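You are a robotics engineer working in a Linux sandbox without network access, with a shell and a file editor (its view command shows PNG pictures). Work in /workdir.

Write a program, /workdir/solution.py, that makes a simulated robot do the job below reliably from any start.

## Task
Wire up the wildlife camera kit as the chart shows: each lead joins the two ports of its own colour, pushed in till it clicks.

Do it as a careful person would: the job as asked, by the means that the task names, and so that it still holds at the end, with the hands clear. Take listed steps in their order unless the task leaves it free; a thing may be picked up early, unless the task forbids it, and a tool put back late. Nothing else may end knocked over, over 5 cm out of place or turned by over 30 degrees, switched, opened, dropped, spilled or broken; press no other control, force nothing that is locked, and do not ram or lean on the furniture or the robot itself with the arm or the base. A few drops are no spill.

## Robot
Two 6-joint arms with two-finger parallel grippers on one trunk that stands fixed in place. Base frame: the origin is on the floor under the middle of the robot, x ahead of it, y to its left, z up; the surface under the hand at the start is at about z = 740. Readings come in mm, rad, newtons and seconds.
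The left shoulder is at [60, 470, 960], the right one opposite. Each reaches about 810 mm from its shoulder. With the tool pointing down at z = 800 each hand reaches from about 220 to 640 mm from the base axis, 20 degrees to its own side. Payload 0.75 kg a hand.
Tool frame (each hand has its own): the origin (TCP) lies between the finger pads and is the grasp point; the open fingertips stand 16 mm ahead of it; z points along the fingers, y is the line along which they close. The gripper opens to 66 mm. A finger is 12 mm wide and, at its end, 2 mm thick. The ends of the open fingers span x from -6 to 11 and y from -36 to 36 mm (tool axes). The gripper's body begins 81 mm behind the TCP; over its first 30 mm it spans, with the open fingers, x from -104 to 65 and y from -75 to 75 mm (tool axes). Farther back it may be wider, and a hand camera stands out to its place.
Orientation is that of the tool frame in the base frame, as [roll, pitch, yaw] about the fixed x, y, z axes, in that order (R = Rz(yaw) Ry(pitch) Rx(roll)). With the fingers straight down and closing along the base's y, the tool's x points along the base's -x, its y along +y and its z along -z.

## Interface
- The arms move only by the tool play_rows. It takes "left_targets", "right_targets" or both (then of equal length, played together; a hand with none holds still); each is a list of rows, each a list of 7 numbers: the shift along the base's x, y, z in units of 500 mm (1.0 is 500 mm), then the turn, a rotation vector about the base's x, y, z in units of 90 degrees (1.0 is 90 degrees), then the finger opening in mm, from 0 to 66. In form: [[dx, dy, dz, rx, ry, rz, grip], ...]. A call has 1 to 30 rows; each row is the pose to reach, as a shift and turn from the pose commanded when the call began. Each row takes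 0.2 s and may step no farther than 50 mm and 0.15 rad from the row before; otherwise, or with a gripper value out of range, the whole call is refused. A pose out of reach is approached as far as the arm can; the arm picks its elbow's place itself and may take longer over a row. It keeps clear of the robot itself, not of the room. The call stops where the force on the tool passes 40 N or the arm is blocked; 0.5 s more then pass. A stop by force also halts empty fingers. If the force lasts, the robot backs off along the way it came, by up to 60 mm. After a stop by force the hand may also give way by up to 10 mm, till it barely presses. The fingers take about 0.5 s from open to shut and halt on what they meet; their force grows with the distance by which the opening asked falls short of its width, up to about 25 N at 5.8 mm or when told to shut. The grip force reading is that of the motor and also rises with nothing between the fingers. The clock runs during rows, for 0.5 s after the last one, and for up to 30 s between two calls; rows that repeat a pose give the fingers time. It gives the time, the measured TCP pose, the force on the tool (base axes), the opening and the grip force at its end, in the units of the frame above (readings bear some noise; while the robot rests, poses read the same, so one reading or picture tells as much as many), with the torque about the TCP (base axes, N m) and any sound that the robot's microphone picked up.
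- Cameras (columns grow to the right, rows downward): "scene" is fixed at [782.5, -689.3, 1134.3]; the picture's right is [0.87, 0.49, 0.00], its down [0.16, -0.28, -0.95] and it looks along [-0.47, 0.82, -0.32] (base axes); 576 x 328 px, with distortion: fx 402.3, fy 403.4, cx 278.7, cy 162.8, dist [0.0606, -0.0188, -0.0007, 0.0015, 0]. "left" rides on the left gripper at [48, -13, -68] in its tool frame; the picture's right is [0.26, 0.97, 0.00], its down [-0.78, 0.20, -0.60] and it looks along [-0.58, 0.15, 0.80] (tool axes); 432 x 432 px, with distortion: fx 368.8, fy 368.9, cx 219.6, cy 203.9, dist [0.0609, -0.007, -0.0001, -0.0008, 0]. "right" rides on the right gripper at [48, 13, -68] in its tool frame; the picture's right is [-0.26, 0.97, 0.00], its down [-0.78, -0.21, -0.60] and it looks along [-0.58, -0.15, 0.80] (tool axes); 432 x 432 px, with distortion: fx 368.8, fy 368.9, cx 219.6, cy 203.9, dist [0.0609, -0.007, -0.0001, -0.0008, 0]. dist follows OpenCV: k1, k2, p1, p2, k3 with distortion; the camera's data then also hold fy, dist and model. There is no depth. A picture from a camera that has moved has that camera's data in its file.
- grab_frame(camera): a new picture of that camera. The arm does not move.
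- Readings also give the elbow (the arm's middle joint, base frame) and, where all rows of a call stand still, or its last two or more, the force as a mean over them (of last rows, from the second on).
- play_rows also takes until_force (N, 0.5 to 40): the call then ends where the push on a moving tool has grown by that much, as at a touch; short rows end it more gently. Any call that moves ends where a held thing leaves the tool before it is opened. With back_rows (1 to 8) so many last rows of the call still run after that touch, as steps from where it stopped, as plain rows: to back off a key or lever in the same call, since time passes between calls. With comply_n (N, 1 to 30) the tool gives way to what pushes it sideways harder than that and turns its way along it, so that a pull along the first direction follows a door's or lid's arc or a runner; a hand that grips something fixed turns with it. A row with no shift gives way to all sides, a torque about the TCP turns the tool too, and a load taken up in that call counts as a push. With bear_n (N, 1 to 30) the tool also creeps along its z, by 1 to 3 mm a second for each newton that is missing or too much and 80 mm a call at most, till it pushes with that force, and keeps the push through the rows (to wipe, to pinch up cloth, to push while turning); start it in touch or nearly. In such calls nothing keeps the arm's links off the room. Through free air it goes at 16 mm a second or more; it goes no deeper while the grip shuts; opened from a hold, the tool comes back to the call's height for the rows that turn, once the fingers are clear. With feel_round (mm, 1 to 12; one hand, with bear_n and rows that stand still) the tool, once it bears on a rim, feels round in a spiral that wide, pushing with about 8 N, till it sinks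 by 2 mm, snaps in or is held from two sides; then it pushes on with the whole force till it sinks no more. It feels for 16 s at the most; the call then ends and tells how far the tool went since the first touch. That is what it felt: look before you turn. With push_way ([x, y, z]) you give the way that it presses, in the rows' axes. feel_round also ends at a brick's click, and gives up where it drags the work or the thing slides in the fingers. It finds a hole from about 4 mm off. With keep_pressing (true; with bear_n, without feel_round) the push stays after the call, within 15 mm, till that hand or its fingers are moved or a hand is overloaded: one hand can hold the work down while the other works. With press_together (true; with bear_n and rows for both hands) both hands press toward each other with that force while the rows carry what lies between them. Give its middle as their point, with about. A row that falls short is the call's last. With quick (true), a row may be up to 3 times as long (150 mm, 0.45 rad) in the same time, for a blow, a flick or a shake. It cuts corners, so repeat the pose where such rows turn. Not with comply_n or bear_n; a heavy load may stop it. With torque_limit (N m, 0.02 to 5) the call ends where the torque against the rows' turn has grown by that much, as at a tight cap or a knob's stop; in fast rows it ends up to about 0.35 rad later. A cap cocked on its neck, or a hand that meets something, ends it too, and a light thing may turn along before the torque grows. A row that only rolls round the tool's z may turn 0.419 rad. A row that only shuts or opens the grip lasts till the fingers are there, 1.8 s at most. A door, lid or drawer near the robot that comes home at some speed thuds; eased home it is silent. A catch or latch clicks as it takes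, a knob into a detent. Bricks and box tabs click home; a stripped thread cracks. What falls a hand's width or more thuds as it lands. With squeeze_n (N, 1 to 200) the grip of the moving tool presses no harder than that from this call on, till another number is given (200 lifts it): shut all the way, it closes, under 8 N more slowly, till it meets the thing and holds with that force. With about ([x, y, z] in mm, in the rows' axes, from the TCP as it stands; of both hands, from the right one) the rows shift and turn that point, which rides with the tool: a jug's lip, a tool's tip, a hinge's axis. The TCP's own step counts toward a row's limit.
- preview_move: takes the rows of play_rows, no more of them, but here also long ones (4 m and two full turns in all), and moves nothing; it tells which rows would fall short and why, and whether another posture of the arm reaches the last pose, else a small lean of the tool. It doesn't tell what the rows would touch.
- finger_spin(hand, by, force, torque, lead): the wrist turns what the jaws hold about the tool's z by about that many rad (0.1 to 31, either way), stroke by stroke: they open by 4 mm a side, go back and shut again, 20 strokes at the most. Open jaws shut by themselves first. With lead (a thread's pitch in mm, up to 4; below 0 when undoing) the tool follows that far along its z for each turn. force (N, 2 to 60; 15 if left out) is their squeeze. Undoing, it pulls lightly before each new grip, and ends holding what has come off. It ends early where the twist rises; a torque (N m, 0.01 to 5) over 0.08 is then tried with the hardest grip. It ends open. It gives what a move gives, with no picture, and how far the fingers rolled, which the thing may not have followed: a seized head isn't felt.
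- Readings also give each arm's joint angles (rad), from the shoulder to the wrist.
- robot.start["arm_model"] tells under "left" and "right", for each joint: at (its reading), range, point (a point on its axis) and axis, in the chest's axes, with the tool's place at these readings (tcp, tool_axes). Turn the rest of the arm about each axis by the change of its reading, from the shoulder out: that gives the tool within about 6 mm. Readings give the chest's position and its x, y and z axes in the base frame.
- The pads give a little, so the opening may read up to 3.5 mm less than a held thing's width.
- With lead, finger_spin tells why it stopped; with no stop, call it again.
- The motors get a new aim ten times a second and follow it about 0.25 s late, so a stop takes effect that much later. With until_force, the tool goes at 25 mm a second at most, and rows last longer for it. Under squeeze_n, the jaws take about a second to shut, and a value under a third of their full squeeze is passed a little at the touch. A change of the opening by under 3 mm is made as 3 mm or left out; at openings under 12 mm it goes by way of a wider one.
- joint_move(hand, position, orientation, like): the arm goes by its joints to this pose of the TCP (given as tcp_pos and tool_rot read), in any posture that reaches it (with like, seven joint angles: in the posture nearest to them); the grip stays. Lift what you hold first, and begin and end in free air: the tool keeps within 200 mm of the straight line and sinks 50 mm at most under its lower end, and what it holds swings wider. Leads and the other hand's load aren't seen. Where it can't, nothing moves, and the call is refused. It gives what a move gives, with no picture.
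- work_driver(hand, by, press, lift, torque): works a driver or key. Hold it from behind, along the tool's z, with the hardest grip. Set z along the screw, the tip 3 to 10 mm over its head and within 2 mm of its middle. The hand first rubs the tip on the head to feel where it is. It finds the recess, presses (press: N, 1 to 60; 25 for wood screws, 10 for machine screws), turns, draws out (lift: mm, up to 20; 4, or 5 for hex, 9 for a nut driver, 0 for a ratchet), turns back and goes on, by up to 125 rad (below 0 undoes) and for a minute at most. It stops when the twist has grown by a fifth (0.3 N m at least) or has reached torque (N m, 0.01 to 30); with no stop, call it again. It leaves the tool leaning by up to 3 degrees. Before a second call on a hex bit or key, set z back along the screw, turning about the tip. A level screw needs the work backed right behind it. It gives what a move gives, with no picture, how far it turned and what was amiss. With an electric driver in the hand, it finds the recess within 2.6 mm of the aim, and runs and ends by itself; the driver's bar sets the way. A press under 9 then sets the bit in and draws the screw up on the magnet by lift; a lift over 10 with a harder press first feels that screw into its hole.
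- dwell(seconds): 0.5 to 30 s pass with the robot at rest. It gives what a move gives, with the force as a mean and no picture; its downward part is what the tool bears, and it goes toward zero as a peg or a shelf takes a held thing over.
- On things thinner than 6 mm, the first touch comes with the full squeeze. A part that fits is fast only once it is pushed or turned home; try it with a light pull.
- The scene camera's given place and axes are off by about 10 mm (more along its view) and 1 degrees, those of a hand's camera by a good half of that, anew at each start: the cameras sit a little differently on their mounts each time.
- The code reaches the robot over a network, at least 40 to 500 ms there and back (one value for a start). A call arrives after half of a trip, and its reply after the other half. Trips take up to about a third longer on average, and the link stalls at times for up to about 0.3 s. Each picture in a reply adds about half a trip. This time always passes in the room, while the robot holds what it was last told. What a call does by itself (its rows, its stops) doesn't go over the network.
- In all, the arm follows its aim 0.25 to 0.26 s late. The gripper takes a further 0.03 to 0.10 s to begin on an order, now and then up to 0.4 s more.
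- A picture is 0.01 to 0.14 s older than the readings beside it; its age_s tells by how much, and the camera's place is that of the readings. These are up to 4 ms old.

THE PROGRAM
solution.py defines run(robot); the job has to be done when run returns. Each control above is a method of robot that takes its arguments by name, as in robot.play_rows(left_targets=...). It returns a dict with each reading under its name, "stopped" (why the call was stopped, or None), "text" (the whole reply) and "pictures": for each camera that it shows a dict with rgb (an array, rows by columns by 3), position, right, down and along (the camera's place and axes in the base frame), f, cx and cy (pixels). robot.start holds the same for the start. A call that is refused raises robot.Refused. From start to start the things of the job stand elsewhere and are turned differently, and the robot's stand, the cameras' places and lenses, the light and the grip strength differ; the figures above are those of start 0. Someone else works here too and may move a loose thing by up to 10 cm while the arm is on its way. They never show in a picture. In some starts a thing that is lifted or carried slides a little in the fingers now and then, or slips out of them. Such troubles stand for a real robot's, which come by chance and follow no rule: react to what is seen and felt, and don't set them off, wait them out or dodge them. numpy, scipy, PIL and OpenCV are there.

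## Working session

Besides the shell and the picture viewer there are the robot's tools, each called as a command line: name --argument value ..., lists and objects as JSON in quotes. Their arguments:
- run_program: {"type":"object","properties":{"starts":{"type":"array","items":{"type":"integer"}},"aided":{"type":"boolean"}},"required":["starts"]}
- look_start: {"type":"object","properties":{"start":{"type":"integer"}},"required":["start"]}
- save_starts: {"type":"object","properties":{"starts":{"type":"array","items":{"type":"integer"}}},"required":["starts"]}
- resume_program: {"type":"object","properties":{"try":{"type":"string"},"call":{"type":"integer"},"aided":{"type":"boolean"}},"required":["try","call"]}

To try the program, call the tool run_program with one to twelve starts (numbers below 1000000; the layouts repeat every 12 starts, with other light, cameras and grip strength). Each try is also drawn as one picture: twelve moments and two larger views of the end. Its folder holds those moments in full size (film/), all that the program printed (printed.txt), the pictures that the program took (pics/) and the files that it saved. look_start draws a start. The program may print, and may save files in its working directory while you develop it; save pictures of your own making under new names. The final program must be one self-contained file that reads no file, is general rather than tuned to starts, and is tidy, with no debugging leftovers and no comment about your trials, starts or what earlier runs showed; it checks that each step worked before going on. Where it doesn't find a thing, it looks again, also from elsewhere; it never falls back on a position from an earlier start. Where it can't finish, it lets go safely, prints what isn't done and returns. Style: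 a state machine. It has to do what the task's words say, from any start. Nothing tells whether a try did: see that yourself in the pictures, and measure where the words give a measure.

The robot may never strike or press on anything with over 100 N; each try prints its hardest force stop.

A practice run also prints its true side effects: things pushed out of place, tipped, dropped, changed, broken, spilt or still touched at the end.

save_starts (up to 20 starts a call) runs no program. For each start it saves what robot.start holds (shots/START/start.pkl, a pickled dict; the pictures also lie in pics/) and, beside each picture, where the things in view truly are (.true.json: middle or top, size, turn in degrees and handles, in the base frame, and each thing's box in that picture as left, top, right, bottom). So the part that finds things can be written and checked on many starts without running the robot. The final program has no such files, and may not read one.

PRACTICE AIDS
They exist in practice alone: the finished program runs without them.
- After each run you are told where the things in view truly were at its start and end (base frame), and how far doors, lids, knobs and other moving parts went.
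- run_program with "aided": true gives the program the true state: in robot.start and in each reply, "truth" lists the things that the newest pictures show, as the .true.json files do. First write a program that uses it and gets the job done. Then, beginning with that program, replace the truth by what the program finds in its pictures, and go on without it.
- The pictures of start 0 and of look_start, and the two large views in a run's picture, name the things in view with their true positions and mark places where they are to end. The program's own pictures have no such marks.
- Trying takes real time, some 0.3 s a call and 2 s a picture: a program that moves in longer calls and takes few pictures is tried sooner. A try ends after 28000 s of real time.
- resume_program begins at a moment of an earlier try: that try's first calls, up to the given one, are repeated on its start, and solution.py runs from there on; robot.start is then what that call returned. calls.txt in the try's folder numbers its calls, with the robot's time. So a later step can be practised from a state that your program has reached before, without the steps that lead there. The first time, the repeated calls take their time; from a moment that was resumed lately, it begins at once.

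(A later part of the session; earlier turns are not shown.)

```bash
cd /workdir; wc -l src/*.py dev/*.py; cat dev/full.py; cat dev/wrap.py; cat build.py; cat dev/lg.sh
```

```text
   121 src/10_geometry.py
   322 src/20_vision.py
   256 src/30_hand.py
   171 src/40_site.py
   143 src/50_room.py
   186 src/55_plans.py
   564 src/60_job.py
    24 dev/a1.py
    52 dev/a10.py
    11 dev/a11.py
    28 dev/a12.py
     9 dev/a13.py
    10 dev/a14.py
    13 dev/a15.py
    17 dev/a16.py
    17 dev/a17.py
    11 dev/a18.py
    29 dev/a19.py
    20 dev/a2.py
    16 dev/a20.py
    12 dev/a21.py
    13 dev/a22.py
    11 dev/a23.py
    10 dev/a24.py
    22 dev/a25.py
    17 dev/a26.py
    12 dev/a27.py
    18 dev/a3.py
    23 dev/a4.py
    20 dev/a5.py
    38 dev/a6.py
    55 dev/a7.py
    27 dev/a8.py
    13 dev/a9.py
    18 dev/b1.py
    16 dev/b2.py
     5 dev/b3.py
    28 dev/b4.py
    15 dev/b5.py
    55 dev/base.py
    17 dev/cam.py
     1 dev/devices.py
    12 dev/draw.py
    14 dev/e11.py
    24 dev/e12.py
     3 dev/e5.py
    14 dev/e6.py
    28 dev/e7.py
    29 dev/e8.py
    12 dev/e9.py
    10 dev/ed.py
    30 dev/exp1.py
    37 dev/exp2.py
    29 dev/exp3.py
    34 dev/exp4.py
    53 dev/full.py
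    27 dev/kin.py
    21 dev/lib.py
    33 dev/mov.py
    15 dev/pics.py
    14 dev/sheet.py
   173 dev/vis.py
    52 dev/wrap.py
  3130 total
# ---- full job with logging
import os
STATES = 'find_row calibrate overview choose take_up carry enter push release regrip tow recover free_hand inspect park report'.split()
JOB = [None]
def n(): return JOB[0].robot.n
def on_state(name):
    def before(job):
        log(f'[{job.robot.n} {job.robot.t:.0f}s] {name}', job.colour or '', job.hand.side if job.hand else '')
        if name in ('choose', 'carry', 'enter', 'recover', 'inspect', 'tow', 'regrip', 'take_up'):
            job.next_state = name; job.call = job.robot.n; freeze(job, f'job_{job.robot.n}_{name}.pkl')
    return before
def after_state(job, r):
    pass
for name in STATES: hook(Job, name, None, on_state(name))
hook(Job, 'calibrate', lambda j, r: report(j))
hook(Job, 'overview', lambda j, r: log('   plugs', {c: [hs(p) for p in v] for c, v in j.plugs.items()}, j.order))
def pick_info(j, r):
    if r.__name__ in ('take_up', 'regrip'):
        k = j.pick; g = k.grip
        log('   pick', j.colour, k.hand.side, hs(k.plug), 'grip', ps(g), 'port', k.port.p, 'cost %.1f' % k.cost)
hook(Job, 'choose', pick_info)
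hook(Job, 'scan', lambda j, r, aim: log(f'   {n()} scan', np.array(aim), r and r.hand.side, {c[0]: len(v) for c, v in j.plugs.items()}))
hook(Job, 'grasp', lambda j, r, *a: log(f'   {n()} grasped', ps(j.held), 'w', j.hand.width, 'wanted', ps(j.pick.grip.inverse())))
hook(Job, 'check_hold', lambda j, r: log(f'   {n()} hold', ps(j.held), 'w', j.hand.width))
hook(Job, 'sight_port', lambda j, r, v, s: log(f'   {n()} sight', r, j.site.pose_of(j.port).local(j.mouth.p), 'tip', j.tip))
hook(Job, 'inspect_port', lambda j, r, p: log(f'   {n()} inspected', p.colour, ps(p.plug), p.clicked))
hook(Job, 'plan_tow', lambda j, r: log(f'   {n()} tow', r and (r.hand.side, ps(r.pinch), ps(r.drop), hs(r.place))))
hook(Job, 'release', lambda j, r: log(f'   {n()} released', ps(j.port.plug), j.port.clicked))
hook(Job, 'carry', lambda j, r: log('   entry', np.degrees(j.entry[:2]), '%.1f' % j.entry.cost))
def moved(h, r, *a, **k):
    j = JOB[0]
    if j.held is not None and getattr(j, 'mouth', None) is not None and j.port is not None and np.linalg.norm(j.tip) < 45:
        log(f'     {n()} tip', j.tip, 'F', h.force @ j.mouth.R, 'w', h.width, ('ff %.0f' % np.linalg.norm(a[2])) if len(a) == 3 else '')
hook(Hand, 'go', moved); hook(Hand, 'press', moved)
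_track = track_plug
def track_plug(view, colour, guess, *a):
    fit = _track(view, colour, guess, *a)
    log(f'     {n()} track', 'None' if fit is None else f'{ps(guess.inverse() @ fit.pose)} sh {fit.share:.2f} n {len(fit.edges.points)} rms {fit.rms:.2f}')
    return fit
_print = print
def print(*a, **k):
    _print(*a, **k); log('>>', *a)
def experiment(robot):
    if os.path.exists('/workdir/dev/RESUME'):
        job = thaw(open('/workdir/dev/RESUME').read().strip(), robot); robot.n = job.call; JOB[0] = job
        first = getattr(job, job.next_state)
        def resume():
            del job.find_row; return first
        job.find_row = resume
    else:
        job = JOB[0] = Job(robot)
    job.work()
    job.next_state = 'choose'; job.call = robot.n; freeze(job, 'job.pkl')
# ---- development wrapper
import pickle, time, traceback, sys
np.set_printoptions(suppress=True, precision=1, linewidth=200)
LOG = []
def log(*a):
    LOG.append(' '.join(str(x) for x in a))
class Recorder:
    def __init__(s, robot):
        s.r = robot; s.start = robot.start; s.Refused = robot.Refused; s.rec = [('start', {}, dict(robot.start))]; s.truth = robot.start.get('truth'); s.n = 0; s.t = 0
    def __getattr__(s, name):
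        f = getattr(s.r, name)
        def call(**kw):
            rep = f(**kw); s.n += 1; s.rec.append((name, kw, dict(rep))); s.last = rep; s.t = rep.get('time_s', s.t)
            if rep.get('truth'): s.truth = rep['truth']
            if name != 'preview_move':
                extra = [l for l in rep['text'].split('\n') if l and not l.startswith(('time_s', 'left_', 'right_', 'chest', 'left joints', 'right joints', 'taken', 'stops so far'))]
                if extra and name != 'grab_frame': log(f'  !![{s.n} {name}]', ' | '.join(extra)[:420])
            return rep
        return call
    def save(s): pickle.dump(s.rec, open('rec.pkl', 'wb'))
def report(job):
    site = job.site
    log('yaw %.2f' % math.degrees(site.yaw), ' '.join(f"{p.colour[0]}{p.p}x{p.sightings}" for p in sorted(site.ports, key=lambda p: -site.frame.local(p.p)[1])))
    for h in job.hands: log(h.side, 'off', h.offsets * 1e3, 'mnt', h.mount_error[:3], h.mount_error[3:] * 1e3, 'bloom %.2f' % h.bloom, 'slack', np.sqrt(np.mean([v.slack ** 2 for v in site.views if v.hand is h], 0)) * [1, 1, 1, 1e3, 1e3, 1e3])
def freeze(job, name):
    class P(pickle.Pickler):
        def persistent_id(s, o):
            if isinstance(o, Recorder): return 'robot'
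            if isinstance(o, type) and globals().get(o.__name__) is o and o.__module__ == __name__: return 'cls:' + o.__name__
    with open(name, 'wb') as f: P(f).dump(job)
def thaw(name, robot=None):
    class U(pickle.Unpickler):
        def persistent_load(s, k): return robot if k == 'robot' else globals()[k[4:]]
    return U(open(name, 'rb')).load()
View.__getstate__ = lambda s: {k: v for k, v in s.__dict__.items() if k not in ('rgb', 'hsv')}
def ps(p): return 'None' if p is None else f'{p.p}r{np.degrees(turn_of(p.R))}'
def hs(p): return 'None' if p is None else f'{p.p}h{math.degrees(p.heading):.0f}'
def hook(cls, name, after, before=None):
    f = getattr(cls, name)
    @functools.wraps(f)
    def g(s, *a, **k):
        if before: before(s, *a, **k)
        r = f(s, *a, **k)
        if after: after(s, r, *a, **k)
        return r
    setattr(cls, name, g)
def run(robot):
    robot = Recorder(robot); t = time.time()
    try: experiment(robot)
    except Exception: traceback.print_exc(file=sys.stdout, limit=-4)
    robot.save(); print('calls', robot.n, 'sim %.0f real %.0f s' % (robot.t, time.time() - t), 'cpu %.0f' % time.process_time())
    open('log.txt', 'w').write('\n'.join(LOG) + '\n')
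import sys,glob
parts=sorted(glob.glob('/workdir/src/*.py'))+(['/workdir/dev/wrap.py','/workdir/dev/'+sys.argv[1]+'.py'] if len(sys.argv)>1 else [])
open('/workdir/solution.py','w').write(''.join(open(p).read() for p in parts).rstrip()+'\n')
#!/bin/bash
# lg.sh RUN FROM TO : compact log between calls
python3 - "$@" <<'PY'
import sys,re,glob
d=glob.glob('/workdir/runs/'+sys.argv[1]+'*')[0]; a,b=int(sys.argv[2]),int(sys.argv[3]); skip=sys.argv[4] if len(sys.argv)>4 else 'scan'
n=0
for l in open(d+'/log.txt'):
    m=re.match(r'\s*(?:!!)?\[?(\d+) ',l)
    if m: n=int(m.group(1))
    l=re.sub(r'\|? ?stops so far: \d+(, the hardest at \d+ N)?( \|)?','',l.rstrip())
    if re.match(r'\s*!!\[\d+ \w+\]\s*$',l) or re.search(skip,l): continue
    l=l.replace('; the commanded pose is now the measured one','').replace(' (the readings are from after the stop)','').replace('the force on the tool passed its limit','limit')
    if a<=n<=b: print(re.sub(r' +',' ',l).replace('[ ','[').replace(' ]',']').replace('. ',' ').replace('.]',']').replace(' w 13.9','')[:230])
PY
```

```bash
cd /workdir; cat src/10_geometry.py src/30_hand.py
```

```text
"""Wires up the wildlife camera kit: each lead is plugged into the two ports of its own colour.

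Lengths are in mm and angles in rad. A plug's frame has its origin in the middle of the body and
x along the pin; a port's frame has its origin in the hole's mouth, x into the hole and z up.
"""
import copy
import functools
import itertools
import math
from collections import namedtuple

import cv2
import numpy as np
from scipy.spatial.transform import Rotation

SIDES = ("left", "right")
COLOURS = ("yellow", "red", "blue", "green")

# The kit.
TABLE_Z = 740.0
PORT_Z = TABLE_Z + 36.0
RING_RADIUS = 13.0
BODY = np.array([15.0, 7.5, 7.5])  # half sizes of a plug's body
BODY_ROUNDING = 3.0
LYING_Z = TABLE_Z + BODY[2]
CABLE_Z = TABLE_Z + 2.5
PIN = {"yellow": 30.0, "red": 30.0, "blue": 14.0, "green": 14.0}
SPAN = {"yellow": 410.0, "red": 310.0, "blue": 310.0, "green": 410.0}  # from body to body

UP = np.array([0.0, 0.0, 1.0])


# ---------------------------------------------------------------------------------- geometry

def unit(vector):
    return vector / np.linalg.norm(vector, axis=-1, keepdims=True)


def wrap(angle):
    return (angle + math.pi) % math.tau - math.pi


def turn(vector):
    """The rotation matrix of a rotation vector."""
    return cv2.Rodrigues(np.array(vector, float))[0]


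def turn_of(matrix):
    """The rotation vector of a rotation matrix."""
    return cv2.Rodrigues(np.array(matrix, float))[0].ravel()


def level(yaw):
    return turn([0.0, 0.0, yaw])


def squared_up(matrix):
    u, _, vt = np.linalg.svd(np.array(matrix, float))
    return u @ vt


def tool_axes(heading, tilt):
    """Fingers down and closing across the heading, with their tips leaning toward it by tilt."""
    return level(heading) @ turn([0.0, math.pi - tilt, 0.0])


def heading_of(axes):
    """The heading of a frame, taken from its y axis so that a tilt does not matter."""
    return math.atan2(-axes[0, 1], axes[1, 1])


def direction(heading):
    return np.array([math.cos(heading), math.sin(heading), 0.0])


def distance(a, b):
    return np.linalg.norm(np.subtract(a, b), axis=-1)


def grid(*axes):
    return np.array(list(itertools.product(*axes)), float)


class Pose:
    """A rigid frame. Calling it carries points from the frame into its parent."""

    def __init__(self, p=(0, 0, 0), R=np.eye(3)):
        self.p, self.R = np.array(p, float), R

    def __call__(self, points):
        return self.p + np.asarray(points, float) @ self.R.T

    def __matmul__(self, other):
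        return Pose(self(other.p), self.R @ other.R)

    def inverse(self):
        return Pose(-self.p @ self.R, self.R.T)

    def local(self, points):
        return (np.asarray(points, float) - self.p) @ self.R

    def moved(self, shift, rotation=(0, 0, 0)):
        """Shifted and turned about its origin, in the parent's axes."""
        return Pose(self.p + shift, turn(rotation) @ self.R)

    def stepped(self, shift, rotation=(0, 0, 0)):
        """Shifted and turned in its own axes."""
        return self @ Pose(shift, turn(rotation))

    def at_height(self, z):
        return Pose([self.p[0], self.p[1], z], self.R)

    def way_to(self, other):
        """The shift and the rotation vector that lead to the other frame, in the parent's axes."""
        return np.r_[other.p - self.p, turn_of(other.R @ self.R.T)]

    @property
    def heading(self):
        return heading_of(self.R)


# -------------------------------------------------------------------------------------- arms

JOINTS = [0, 1, 3, 4, 5, 6]  # the readings hold a seventh, fixed joint
JOINT_STIFFNESS = np.array([72.0, 240.0, 227.0, 78.0, 100.0, 20.0])  # N m per rad
MOST_LAG = 0.125  # of the first joint behind its command; with more the arm counts as blocked
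SIDE_PUSH = 0.35  # the share of a push that may go sideways to relieve that joint
HAND_LENGTH = 200.0  # from the wrist to the TCP


class Setback(Exception):
    """A step did not work out."""


class NoWay(Setback):
    """A hand cannot get to a pose; it has not moved."""


class Chain:
    """The kinematics of one arm."""

    def __init__(self, start, side):
        model, chest = start["arm_model"][side], np.round(start["chest position"])
        self.rest = np.array(model["at"])[JOINTS]
        self.points = np.array(model["point"])[JOINTS] + chest
        self.axes = unit(np.array(model["axis"])[JOINTS])
        self.tool = Pose(model["tcp"] + chest, squared_up(np.transpose(model["tool_axes"])))
        self.shoulder = self.points[1]
        # The limits keep off the straight elbow and the straight wrist.
        self.low, self.high = (np.array(model["range"])[JOINTS] + [0.1, -0.1]).T
        self.low[[2, 4]] = 0.45, 0.25

    def forward(self, q):
        """The tool's pose, and a point and the direction of each joint's axis."""
        p, R, points, axes = np.zeros(3), np.eye(3), [], []
        for point, axis, angle in zip(self.points, self.axes, q - self.rest):
            points.append(p + R @ point)
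            axes.append(R @ axis)
            R = R @ turn(axis * angle)
            p = points[-1] - R @ point
        return Pose(p, R) @ self.tool, np.array(points), np.array(axes)

    def pose(self, q):
        return self.forward(q)[0]

    def jacobian(self, q, point):
        _, points, axes = self.forward(q)
        return np.vstack([np.cross(axes, point - points).T, axes.T])

    def solve(self, pose, q):
        """The joint angles near q that come closest to a pose, and by how much they miss it."""
        weights = np.repeat([1.0, HAND_LENGTH], 3)
        for _ in range(20):
            now = self.pose(q)
            error = now.way_to(pose) * weights
            if np.linalg.norm(error) < 0.02:
                break
            slope = self.jacobian(q, now.p) * weights[:, None]
            step = np.linalg.solve(slope.T @ slope + 4 * np.eye(6), slope.T @ error)
            q = q + step * min(1.0, 0.5 / np.abs(step).max())
        return q, np.linalg.norm(error)

    def inverse(self, pose, q=None, spare=0.0):
        """The joint angles for a pose, near q or in the usual posture; None if there are none."""
        wrist = pose([0, 0, -HAND_LENGTH]) - self.shoulder
        if np.linalg.norm(wrist) > 630:
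            return None
        if q is None:
            bearing = math.atan2(wrist[1], wrist[0])
            q, miss = self.solve(pose, np.array([-bearing, 0.5, 1.3, 0.0, 1.2, wrap(pose.heading - bearing)]))
            q = wrap(q)
        else:
            q, miss = self.solve(pose, q)
        return q if miss < 0.1 and (q > self.low + spare).all() and (q < self.high - spare).all() else None

    def within_reach(self, pose):
        """The pose, drawn in toward the shoulder as far as it takes to reach it."""
        inward = unit((self.shoulder - pose.p) * [1, 1, 0])
        drawn = (pose.moved(length * inward) for length in range(0, 160, 15))
        return next((near for near in drawn if self.inverse(near) is not None), pose)

    def route(self, q, goal, stride=25.0):
        """Joint angles from q to a pose, on the straight way if the arm can follow it."""
        origin, end = self.pose(q), self.inverse(goal)
        if end is None:
            return None
        # The heading turns that way round which keeps the last joint in its range.
        swing = (end[5] - end[0] + end[3]) - (q[5] - q[0] + q[3])
        swing += wrap(goal.heading - origin.heading - swing)
        lean = turn_of(level(-swing) @ goal.R @ origin.R.T)
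        length = max(distance(goal.p, origin.p), 280 * math.hypot(swing, np.linalg.norm(lean)),
                     180 * np.abs(end - q).max(), 1)
        shares = np.linspace(0, 1, math.ceil(length / stride) + 1)[1:]
        route = [q]
        for t in shares:
            between = Pose(origin.p + t * (goal.p - origin.p), level(t * swing) @ turn(t * lean) @ origin.R)
            route.append(self.inverse(between, route[-1]))
            if route[-1] is None or np.abs(route[-1] - route[-2]).max() > 0.3:
                return [q + share * (end - q) for share in shares]
        return route[1:]

    def lead(self, q, sense):
        """By how much a command must lead each joint against weight and friction."""
        tool, points, axes = self.forward(q)
        masses = ((0.91, points[2]), (0.45, points[4]), (0.85, tool([-8, 0, -95])))
        load = sum(np.cross(at - points[1], -9.81e-3 * mass * UP) @ axes[1] for mass, at in masses)
        sag = np.array([0, -5 - 1.7 * load, -8.5, 0, 0, 0])
        friction = np.array([2.5, 3.5 + 1.4 * abs(load), 7, 2, 2.5, 2.5])
        return (sag + friction * sense) / 1000

    def strain(self, q, point, force):
        """By how much a command must lead each of the soft joints to push at a point."""
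        return self.jacobian(q, point)[:3].T @ force / (1000 * JOINT_STIFFNESS)

    def most_push(self, point, way):
        """The hardest level push that the first joint allows at a point."""
        arm = (point - self.points[0]) * [1, 1, 0]
        lever = abs(np.cross(arm, way)[2]) - SIDE_PUSH * abs(arm @ way)
        return 1000 * JOINT_STIFFNESS[0] * MOST_LAG / max(lever, 1)


class Hand:
    """One arm with its gripper and camera. Its poses are calibrated ones, not the readings."""

    def __init__(self, robot, side):
        self.robot, self.side = robot, side
        self.chain = Chain(robot.start, side)
        self.opening = 66.0
        self.offsets = np.zeros(6)  # true minus read joint angles
        self.mount_error = np.zeros(6)
        self.bloom = 0.25
        self.clicked = False
        self.take(robot.start)
        self.aim = self.read_pose  # the pose last commanded
        self.read_mount = self.read_pose.inverse() @ View(robot.start["pictures"][side]).pose
        self.sense = np.zeros(6)  # the way in which each joint moved last
        self.trim = np.zeros(6)  # the lead that the joints need beyond the model's
        self.in_step = False  # whether the commanded pose is known exactly

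    def listen(self, reply):
        self.clicked |= any(sound in str(reply.get("heard")) for sound in ("snap", "click"))

    def take(self, reply):
        def read(name):
            return np.array(reply[f"{self.side}_{name}"], float)

        self.read_pose = Pose(read("tcp_pos"), Rotation.from_euler("xyz", read("tool_rot")).as_matrix())
        self.read_q = self.chain.solve(self.read_pose, read("joint angles")[JOINTS])[0]
        self.force, self.width = read("contact_force"), float(read("width"))
        self.listen(reply)

    @property
    def q(self):
        return self.read_q + self.offsets

    @property
    def pose(self):
        return self.chain.pose(self.q)

    @property
    def mount(self):
        return self.read_mount.moved(self.mount_error[:3], self.mount_error[3:])

    def place(self, view):
        """Gives a view of this hand's camera its calibrated pose."""
        view.tool = self.chain.pose(view.read_q + self.offsets)
        view.pose, view.bloom = view.tool @ self.mount, self.bloom

    def look(self):
        reply = self.robot.grab_frame(camera=self.side)
        self.listen(reply)
        view = View(reply["pictures"][self.side])
        view.hand, view.read_q = self, self.read_q
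        self.place(view)
        return view

    def send(self, commands):
        """Commands joint angles, as rows of tool poses; tells why the arm stopped, if it did."""
        aims = [self.aim]
        for command in commands:
            way = aims[-1].way_to(self.chain.pose(command - self.offsets))
            count = math.ceil(max(1, np.linalg.norm(way[:3]) / 48, np.linalg.norm(way[3:]) / 0.14))
            aims += [aims[-1].moved(t * way[:3], t * way[3:]) for t in np.arange(1, count + 1) / count]
        aims = aims[1:] + aims[-1:]
        return next(filter(None, (self.play(aims[k:k + 30]) for k in range(0, len(aims), 30))), None)

    def play(self, aims):
        rows = [[*(self.aim.way_to(aim) / np.repeat([500, math.pi / 2], 3)).tolist(), float(self.opening)]
                for aim in aims]
        return self.note_move(self.robot.play_rows(**{f"{self.side}_targets": rows}), aims[-1])

    def note_move(self, reply, aim):
        self.take(reply)
        self.aim = aim
        if reply["stopped"]:
            # The robot then holds the pose that it has got to, against the weight of the arm.
            self.aim = self.chain.pose(self.read_q + 0.8 * self.chain.lead(self.q, 0))
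            self.in_step = False
        return reply["stopped"]

    def follow(self, route, free=True):
        """Moves along joint angles; in free air it learns by how much each joint trails."""
        last, commands = self.q, []
        self.trim *= math.exp(-np.abs(route[-1] - last).max() / 0.3)
        for q in route:
            self.sense = np.where(np.abs(q - last) > 0.0012, np.sign(q - last), self.sense)
            commands.append(q + self.chain.lead(q, self.sense) + self.trim)
            last = q
        stopped = self.send(commands)
        if stopped:
            raise Setback(f"the {self.side} hand was stopped: {stopped}")
        if free:
            self.trim = np.clip(self.trim + 0.55 * np.clip(last - self.q, -0.015, 0.015), -0.03, 0.03)

    def go(self, goal, free=True):
        route = self.chain.route(self.q, goal)
        if route is None:
            raise NoWay(f"the {self.side} hand cannot reach its goal")
        self.follow(route, free)

    def settle(self, goal, tolerance):
        """Goes to a pose in free air, and again while it comes to rest off it."""
        for _ in range(4):
            self.go(goal)
            if distance(self.pose.p, goal.p) < tolerance:
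                break

    def press(self, goal, point, force):
        """Leans toward a pose close by while pushing at a point; tells why it stopped, if it did."""
        now, q = self.q, self.chain.solve(goal, self.q)[0]
        self.sense = np.clip((q - now) / 0.002, -1, 1)
        lag = q - now + self.chain.lead(q, self.sense) + self.trim + self.chain.strain(q, point, force)
        if abs(lag[0]) > MOST_LAG:
            aside = self.chain.strain(q, point, SIDE_PUSH * np.cross(UP, force))
            lag -= aside * np.clip((lag[0] - math.copysign(MOST_LAG, lag[0])) / aside[0], -1, 1)
            lag[0] = np.clip(lag[0], -MOST_LAG, MOST_LAG)
        return self.send([now + lag])

    def relax(self):
        self.press(self.pose, self.pose.p, np.zeros(3))

    def grip(self, opening):
        self.opening = opening
        self.play([self.aim] * 3)

    def swing_to(self, goal):
        """Goes to a pose in free air by its joints, which also makes the commanded pose known."""
        q = self.chain.inverse(goal) - self.offsets
        aim = self.chain.pose(q)
        reply = self.robot.joint_move(hand=self.side, position=aim.p.tolist(),
                                      orientation=Rotation.from_matrix(aim.R).as_euler("xyz").tolist(),
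                                      like=np.insert(q, 2, 0.0).tolist())
        self.in_step = True
        self.trim = np.zeros(6)
        self.note_move(reply, aim)
```

```bash
cd /workdir; cat src/50_room.py src/55_plans.py
```

```text
# --------------------------------------------------------------------------------- clearance

PLATE_X, PLATE_Z = 175.5, 836.0  # front edge and top of the plate that carries the arms
CARRY_Z = TABLE_Z + 75.0  # a TCP this high is clear of the leads, also of those plugged in

# The slabs of each device, about its port: from depth, height to depth, height; width, thickness.
DEVICES = {"yellow": [(0, 32, 60, 32, 76, 64), (1, 72, 72, 110, 112, 5)],
           "red": [(0, 36.5, 85, 36.5, 66, 73)],
           "blue": [(0, 31, 60, 31, 76, 62), (22, 62, 62, 111, 100, 10)],
           "green": [(0, 60, 60, 60, 76, 120), (-10, 121, 70, 121, 86, 6)]}
RECORDER_SLAB = (0, 33, 120, 33, 54, 66)
UNKNOWN_ROW_SLAB = (-20, 65, 140, 65, 2000, 130)
CHART_SLAB = (130, 135, 500, 135, 2000, 270)


def loft(*sections):
    """Points on the skin between cross sections (z, least x, most x, least y, most y)."""
    def spaced(first, last):
        return np.linspace(first, last, math.ceil(np.abs(np.subtract(last, first)).max() / 10) + 1)

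    return np.concatenate([part for a, b in zip(sections, sections[1:]) for z, x0, x1, y0, y1 in spaced(a, b)
                           for part in (grid(spaced(x0, x1), (y0, y1), [z]), grid((x0, x1), spaced(y0, y1), [z]))])


@functools.lru_cache(maxsize=None)
def hand_points(side, opening):
    """Points on the fingers, their rail, the cameras and the wrist, in the tool frame."""
    finger = loft((16, -1.3, 8.6, 0, 2), (-40, -22, 21, 0, 25), (-52, -28, 25, 0, 27), (-76, -22, 19, 0, 27))
    finger += [0, max(opening, 2 * BODY[1]) / 2, 0]
    camera = (-22, -4) if side == "left" else (4, 22)
    return np.concatenate([finger, finger * [1, -1, 1],
                           loft((-77, -27, 17, -75, 75), (-102, -27, 17, -75, 75)),
                           loft((-66, 43, 60, *camera), (-86, 43, 60, *camera)),
                           loft((-88, -42, -27, -20, 20), (-95, -104, -27, -22, 22), (-140, -104, -35, -22, 22)),
                           loft((-102, -35, 35, -35, 35), (-HAND_LENGTH, -35, 35, -35, 35))[::3]])


def plate_gap(points):
    beyond = np.column_stack([points[:, 0] - PLATE_X, points[:, 2] - PLATE_Z])
    return np.min(np.linalg.norm(np.maximum(beyond, 0), axis=1) + np.minimum(beyond.max(1), 0))


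class Room:
    """What a hand must keep clear of, and the ways around it."""

    def __init__(self, site, busy_port=None):
        self.site, self.boxes = site, []
        self.add_slab(site.frame, *CHART_SLAB)
        if not site.complete:
            self.add_slab(site.frame, *UNKNOWN_ROW_SLAB)
        for port in site.row:
            for slab in [RECORDER_SLAB] if site.in_recorder(port) else DEVICES[port.colour]:
                self.add_slab(site.pose_of(port).at_height(TABLE_Z), *slab)
            if port.plug and port is not busy_port:
                self.boxes.append((site.pose_of(port) @ port.plug.stepped([-5, 0, 0]), BODY + [5, 0, 0]))

    def add_slab(self, frame, x0, z0, x1, z1, width, thickness):
        pose = frame.stepped([(x0 + x1) / 2, 0, (z0 + z1) / 2], [0, -math.atan2(z1 - z0, x1 - x0), 0])
        self.boxes.append((pose, np.array([math.hypot(x1 - x0, z1 - z0), width, thickness]) / 2))

    def gap(self, points):
        """The least distance of points from the devices, the chart and the plate."""
        least, middle = plate_gap(points), points.mean(0)
        radius = distance(points, middle).max()
        for pose, half in self.boxes:
            if np.linalg.norm(np.maximum(np.abs(pose.local(middle)) - half, 0)) - radius < min(least, 40):
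                beyond = np.abs(pose.local(points)) - half
                gaps = np.linalg.norm(np.maximum(beyond, 0), axis=1) + np.minimum(beyond.max(1), 0)
                least = min(least, gaps.min())
        return least

    def margin(self, hand, q, opening, load=np.zeros((0, 3))):
        """How much room a hand has, with points of its load, at these joint angles."""
        own = hand_points(hand.side, round(opening))
        points = hand.chain.pose(q)(np.concatenate([own, load]))
        # The robot refuses poses that by its own readings would touch the plate.
        as_read = plate_gap(hand.chain.pose(q - hand.offsets)(own)) + 2
        return min(self.gap(points), as_read, points[:, 2].min() - TABLE_Z + 15)

    def margin_at(self, hand, tool, opening, load=np.zeros((0, 3))):
        """The same for a pose; nothing if the arm does not reach it with something to spare."""
        q = hand.chain.inverse(tool, spare=0.08)
        return -math.inf if q is None else self.margin(hand, q, opening, load)

    def clearing(self, pose):
        """The pose, moved level to the open part of the table."""
        inward = self.site.frame.R[:, 0]
        for _ in range(8):
            pose = pose.moved(-max(0, self.site.frame.local(pose.p)[0] + 100) * inward)
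            pose = pose.moved([max(0, PLATE_X + 110 - pose.p[0]), 0, 0])
        return pose

    def ways(self, now, goal, low):
        """Lists of poses that lead to a goal, the plainest first."""
        if low or min(now.p[2], goal.p[2]) > CARRY_Z - 5 or distance(now.p[:2], goal.p[:2]) < 30:
            yield [goal]
        for height in CARRY_Z + np.array([0, 45, 95, 150]):
            up, over = (pose.at_height(max(height, pose.p[2])) for pose in (now, goal))
            yield [up, over, goal]
            yield [up, self.clearing(up), self.clearing(over), over, goal]
            yield [self.clearing(up), self.clearing(over), goal]

    def route(self, hand, goal, load=np.zeros((0, 3)), low=False):
        """Joint angles along the first way to a goal that is clear, or else the clearest."""
        best_lack, best = math.inf, None
        for *vias, _ in self.ways(hand.pose, goal, low):
            route = [hand.q]
            for pose in [*map(hand.chain.within_reach, vias), goal]:
                leg = hand.chain.route(route[-1], pose, 25 if len(load) else 36)
                if leg is None:
                    break
                route += leg + leg[-1:] if np.abs(leg[-1] - route[-1]).max() > 0.004 else []
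            else:
                lack = self.lack(hand, np.array(route), load)
                if lack < best_lack:
                    best_lack, best = lack, route
                if lack <= 0:
                    break
        if best_lack > 10:
            raise NoWay(f"the {hand.side} hand finds no clear way")
        return best

    def lack(self, hand, route, load):
        """By how much a route is too tight; near its ends it may be as tight as they are."""
        steps = np.concatenate([np.linspace(a, b, 2, endpoint=False) for a, b in zip(route, route[1:])]
                               + [route[-1:]])
        opening = max(hand.opening, hand.width)
        margins = np.array([self.margin(hand, q, opening, load) for q in steps])
        places = np.array([hand.chain.pose(q).p for q in steps])
        wanted = np.minimum(*(margins[end] - 1.5 + 0.12 * distance(places, places[end]) for end in (0, -1)))
        return np.max(np.minimum(wanted, 18) - margins)

    def viewpoint(self, hand, aim, length, postures):
        """The first pose, out of (heading, tilt) pairs, from which a hand can look at a point."""
        for heading, tilt in postures:
            camera = Pose(R=tool_axes(heading, tilt)) @ hand.mount
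            tool = Pose(aim - camera([0, 0, length]), tool_axes(heading, tilt))
            sight = np.linspace(aim, tool(hand.mount.p), 20)
            if plate_gap(sight) > 20 and self.margin_at(hand, tool, 66) > 25:
                return tool
        return None


# ---------------------------------------------------------------------------------- planning

PAD = np.array([3.0, 0.0, 9.0])  # where the fingers bear on a plug, in the tool frame
TIP_HEIGHT = 3.0  # of the fingertips over the underside of a plug
GRASP_OPENING = 25.0
HOVER = 42.0
LEAST_MARGIN = 2.0
MOST_PUSH = 30.0  # N
TAIL = grid((-25, -33), (-3, 3), [0])  # the boot and the stiff end of the cable

# Ways of holding a plug: the fingers' tilt, their place along the body, and what that costs.
GRIPS = sorted(((math.radians(tilt), along, cost + 0.06 * abs(along + 3))
                for tilt, cost in ((20, 0), (10, 0.4), (30, 0.4), (0, 0.9))
                for along in (-3, -8, 3, 9)), key=lambda grip: grip[2])
# Ways of entering a port: the roll about the pin, the slant of the first touch, and the cost.
ENTRIES = sorted(((math.radians(roll), math.radians(slant), 0.04 * abs(roll) + 0.1 * abs(slant))
                  for roll in range(-45, 46, 15) for slant in (0, 15, -15)), key=lambda entry: entry[2])

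Entry = namedtuple("Entry", "roll slant cost")
Pick = namedtuple("Pick", "hand plug grip port cost")
Tow = namedtuple("Tow", "hand pinch drop place")


def grip_pose(tilt, along, roll=0.0, height=TIP_HEIGHT):
    """The tool in the frame of a plug that it grips."""
    R = turn([roll, 0, 0]) @ tool_axes(0, tilt)
    tips = grid((-1.3, 8.6), (-GRASP_OPENING / 2, GRASP_OPENING / 2), [16]) @ R.T
    pad = R @ PAD
    return Pose([along - pad[0], -pad[1], height - 6 * abs(roll) - BODY[2] - tips[:, 2].min()], R)


def hover_pose(tool, height=HOVER):
    return tool.stepped([0, 0, -height])


def entering(colour, depth, roll, slant=0.0):
    """A plug in its port's frame, with the tip that deep; a slant fades as the pin goes in."""
    slant *= np.clip(1 - depth / (0.35 * PIN[colour]), 0, 1)
    return Pose(R=level(slant)).stepped([depth - BODY[0] - PIN[colour], 0, 0], [roll, 0, 0])


def roll_of(plug):
    return math.atan2(plug.R[2, 1], plug.R[2, 2])


def holding_depth(colour):
    """From this depth on a plug stays in its port without the hand."""
    return 0.55 * PIN[colour]


def tightness(margin):
    return math.inf if margin < LEAST_MARGIN else max(0.0, 20 / (margin + 1) - 1.25)


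class Planner:
    """Chooses hands, grips and postures that reach and keep clear."""

    def __init__(self, site, hands):
        self.site, self.hands = site, hands
        self.room = Room(site)
        self.known_entries = {}

    def stroke(self, room, hand, port, held, depths, roll, slant=0.0):
        """The margins of a hand at these depths of its plug, up to the first that is too tight."""
        margins = []
        for depth in depths:
            tool = self.site.pose_of(port) @ entering(port.colour, depth, roll, slant) @ held.inverse()
            margins.append(room.margin_at(hand, tool, 0, held(TAIL)))
            if margins[-1] < LEAST_MARGIN:
                break
        return margins

    def weakness(self, hand, port):
        """By how much a hand falls short of the hardest push that a port may need."""
        return max(0.0, MOST_PUSH - hand.chain.most_push(port.p, self.site.frame.R[:, 0]))

    def entry(self, hand, port, held):
        """The best way into a port for a plug held like this, or None."""
        best, pin = Entry(0, 0, math.inf), PIN[port.colour]
        for roll, slant, cost in ENTRIES:
            cost += self.weakness(hand, port) / 3
            if cost >= best.cost:
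                break
            depths = (-5, 0.35 * pin, holding_depth(port.colour) + 1, pin)
            margins = self.stroke(self.room, hand, port, held, depths, roll, slant)
            # Where the hand has no room to push the plug home, it takes a second grip.
            cost += min(tightness(min(margins)), tightness(min(margins[:3])) + 4)
            if cost < best.cost:
                best = Entry(roll, slant, cost)
        return best if best.cost < math.inf else None

    def grasp_cost(self, room, hand, tool):
        margin = room.margin_at(hand, tool, GRASP_OPENING)
        if margin >= LEAST_MARGIN:
            margin = min(margin, room.margin_at(hand, hover_pose(tool), GRASP_OPENING))
        return tightness(margin - 1)

    def pick(self, plug, port, limit=math.inf):
        """The best way to take a lying plug to a port, or None."""
        best = Pick(None, plug, None, port, limit)
        for (tilt, along, cost), hand in itertools.product(GRIPS, self.hands):
            if cost >= best.cost:
                break
            grasp_cost, grip = math.inf, None
            for roll in np.radians((0, 8, -8, 16, -16)):
                extra = 6 * abs(roll)
                if extra < min(grasp_cost, best.cost - cost):
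                    extra += self.grasp_cost(self.room, hand, plug @ grip_pose(tilt, along, roll))
                    if extra < grasp_cost:
                        grasp_cost, grip = extra, grip_pose(tilt, along, roll)
            if cost + grasp_cost >= best.cost:
                continue
            key = (hand, port, tilt, along)
            if key not in self.known_entries:
                self.known_entries[key] = self.entry(hand, port, grip_pose(tilt, along).inverse())
            entry = self.known_entries[key]
            if entry and cost + grasp_cost + entry.cost < best.cost:
                best = Pick(hand, plug, grip, port, cost + grasp_cost + entry.cost)
        return best if best.hand else None

    def regrip(self, port):
        """The best way to take hold of a plug that is part way in, or None."""
        room, pin, picks = Room(self.site, port), PIN[port.colour], []
        depth = port.plug([BODY[0] + pin, 0, 0])[0]
        depths = np.linspace(min(depth, pin), pin, 5)
        own_roll = roll_of(port.plug)
        for quarter, (tilt, along, cost), hand in itertools.product((0, 1, -1), GRIPS, self.hands):
            roll, grip = own_roll + quarter * math.pi / 2, grip_pose(tilt, along, height=0.0)
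            plug = self.site.pose_of(port) @ entering(port.colour, depth, roll)
            cost += abs(roll) + self.grasp_cost(room, hand, plug @ grip) if abs(roll) < 1 else math.inf
            if cost < math.inf:
                margins = self.stroke(room, hand, port, grip.inverse(), depths, roll)
                clear = [margin for margin in margins if margin >= LEAST_MARGIN]
                if len(clear) > 1:
                    cost += tightness(min(clear)) + 6 * (len(depths) - len(clear)) + self.weakness(hand, port)
                    picks.append(Pick(hand, plug, grip, port, cost))
        return min(picks, key=lambda pick: pick.cost, default=None)

    def places(self, port, end):
        """Poses on the table to which the end of a lead could be drawn, the best first."""
        anchors = [other for other in self.site.ports_of(port.colour) if other.plug]
        front, places = self.site.pose_of(port).at_height(LYING_Z), []
        for x, y in itertools.product((-90, -130, -170), range(-300, 301, 50)):
            spot = front([x, y, 0])
            taut = any(distance(spot, anchor.p) > SPAN[port.colour] - 110 for anchor in anchors)
            if spot[0] > PLATE_X + 85 and distance(spot, end) > 50 and not taut:
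                place = Pose(spot, level(math.atan2(*(end - spot)[1::-1])))
                pick = self.pick(place, port, self.least_cost(port) + 2)
                if pick:
                    places.append((pick.cost + (distance(spot, end) + abs(y) + abs(x + 130)) / 200, place))
        return [place for _, place in sorted(places, key=lambda pair: pair[0])]

    def least_cost(self, port):
        """What plugging into a port costs with the best grip for it."""
        best = math.inf
        for (tilt, along, cost), hand in itertools.product(GRIPS, self.hands):
            key = (hand, port, tilt, along)
            if cost < best and key not in self.known_entries:
                self.known_entries[key] = self.entry(hand, port, grip_pose(tilt, along).inverse())
            if self.known_entries.get(key):
                best = min(best, cost + self.known_entries[key].cost)
        return best

    def tow(self, port, end, cable):
        """A way to draw the end of a lead to a better place by pinching its cable, or None."""
        places = self.places(port, end)
        holds = [Pose(R=level(half) @ turn([roll, 0, 0]) @ tool_axes(0, tilt)).stepped([-3.6, 0, -16])
                 for tilt, roll in ((0, 0), (0.3, 0), (0, 0.25), (0, -0.25), (0.55, 0), (-0.3, 0))
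                 for half in (0, math.pi)]
        for piece in sorted(cable, key=lambda piece: distance(piece.p, end)):
            length = distance(piece.p, end)
            if length < 38:
                continue
            if piece.local(end)[0] < 0:
                piece = piece.stepped([0, 0, 0], [0, 0, math.pi])
            for hold, hand in itertools.product(holds, self.hands):
                if self.grasp_cost(self.room, hand, piece @ hold) > 1.5:
                    continue
                for place in places[:12]:
                    drop = place.stepped([-length, 0, CABLE_Z - LYING_Z]) @ hold
                    if (-205 < self.site.frame.local(drop.p)[0] < -40
                            and self.grasp_cost(self.room, hand, drop) < 1.5):
                        return Tow(hand, piece @ hold, drop, place)
        return None
```

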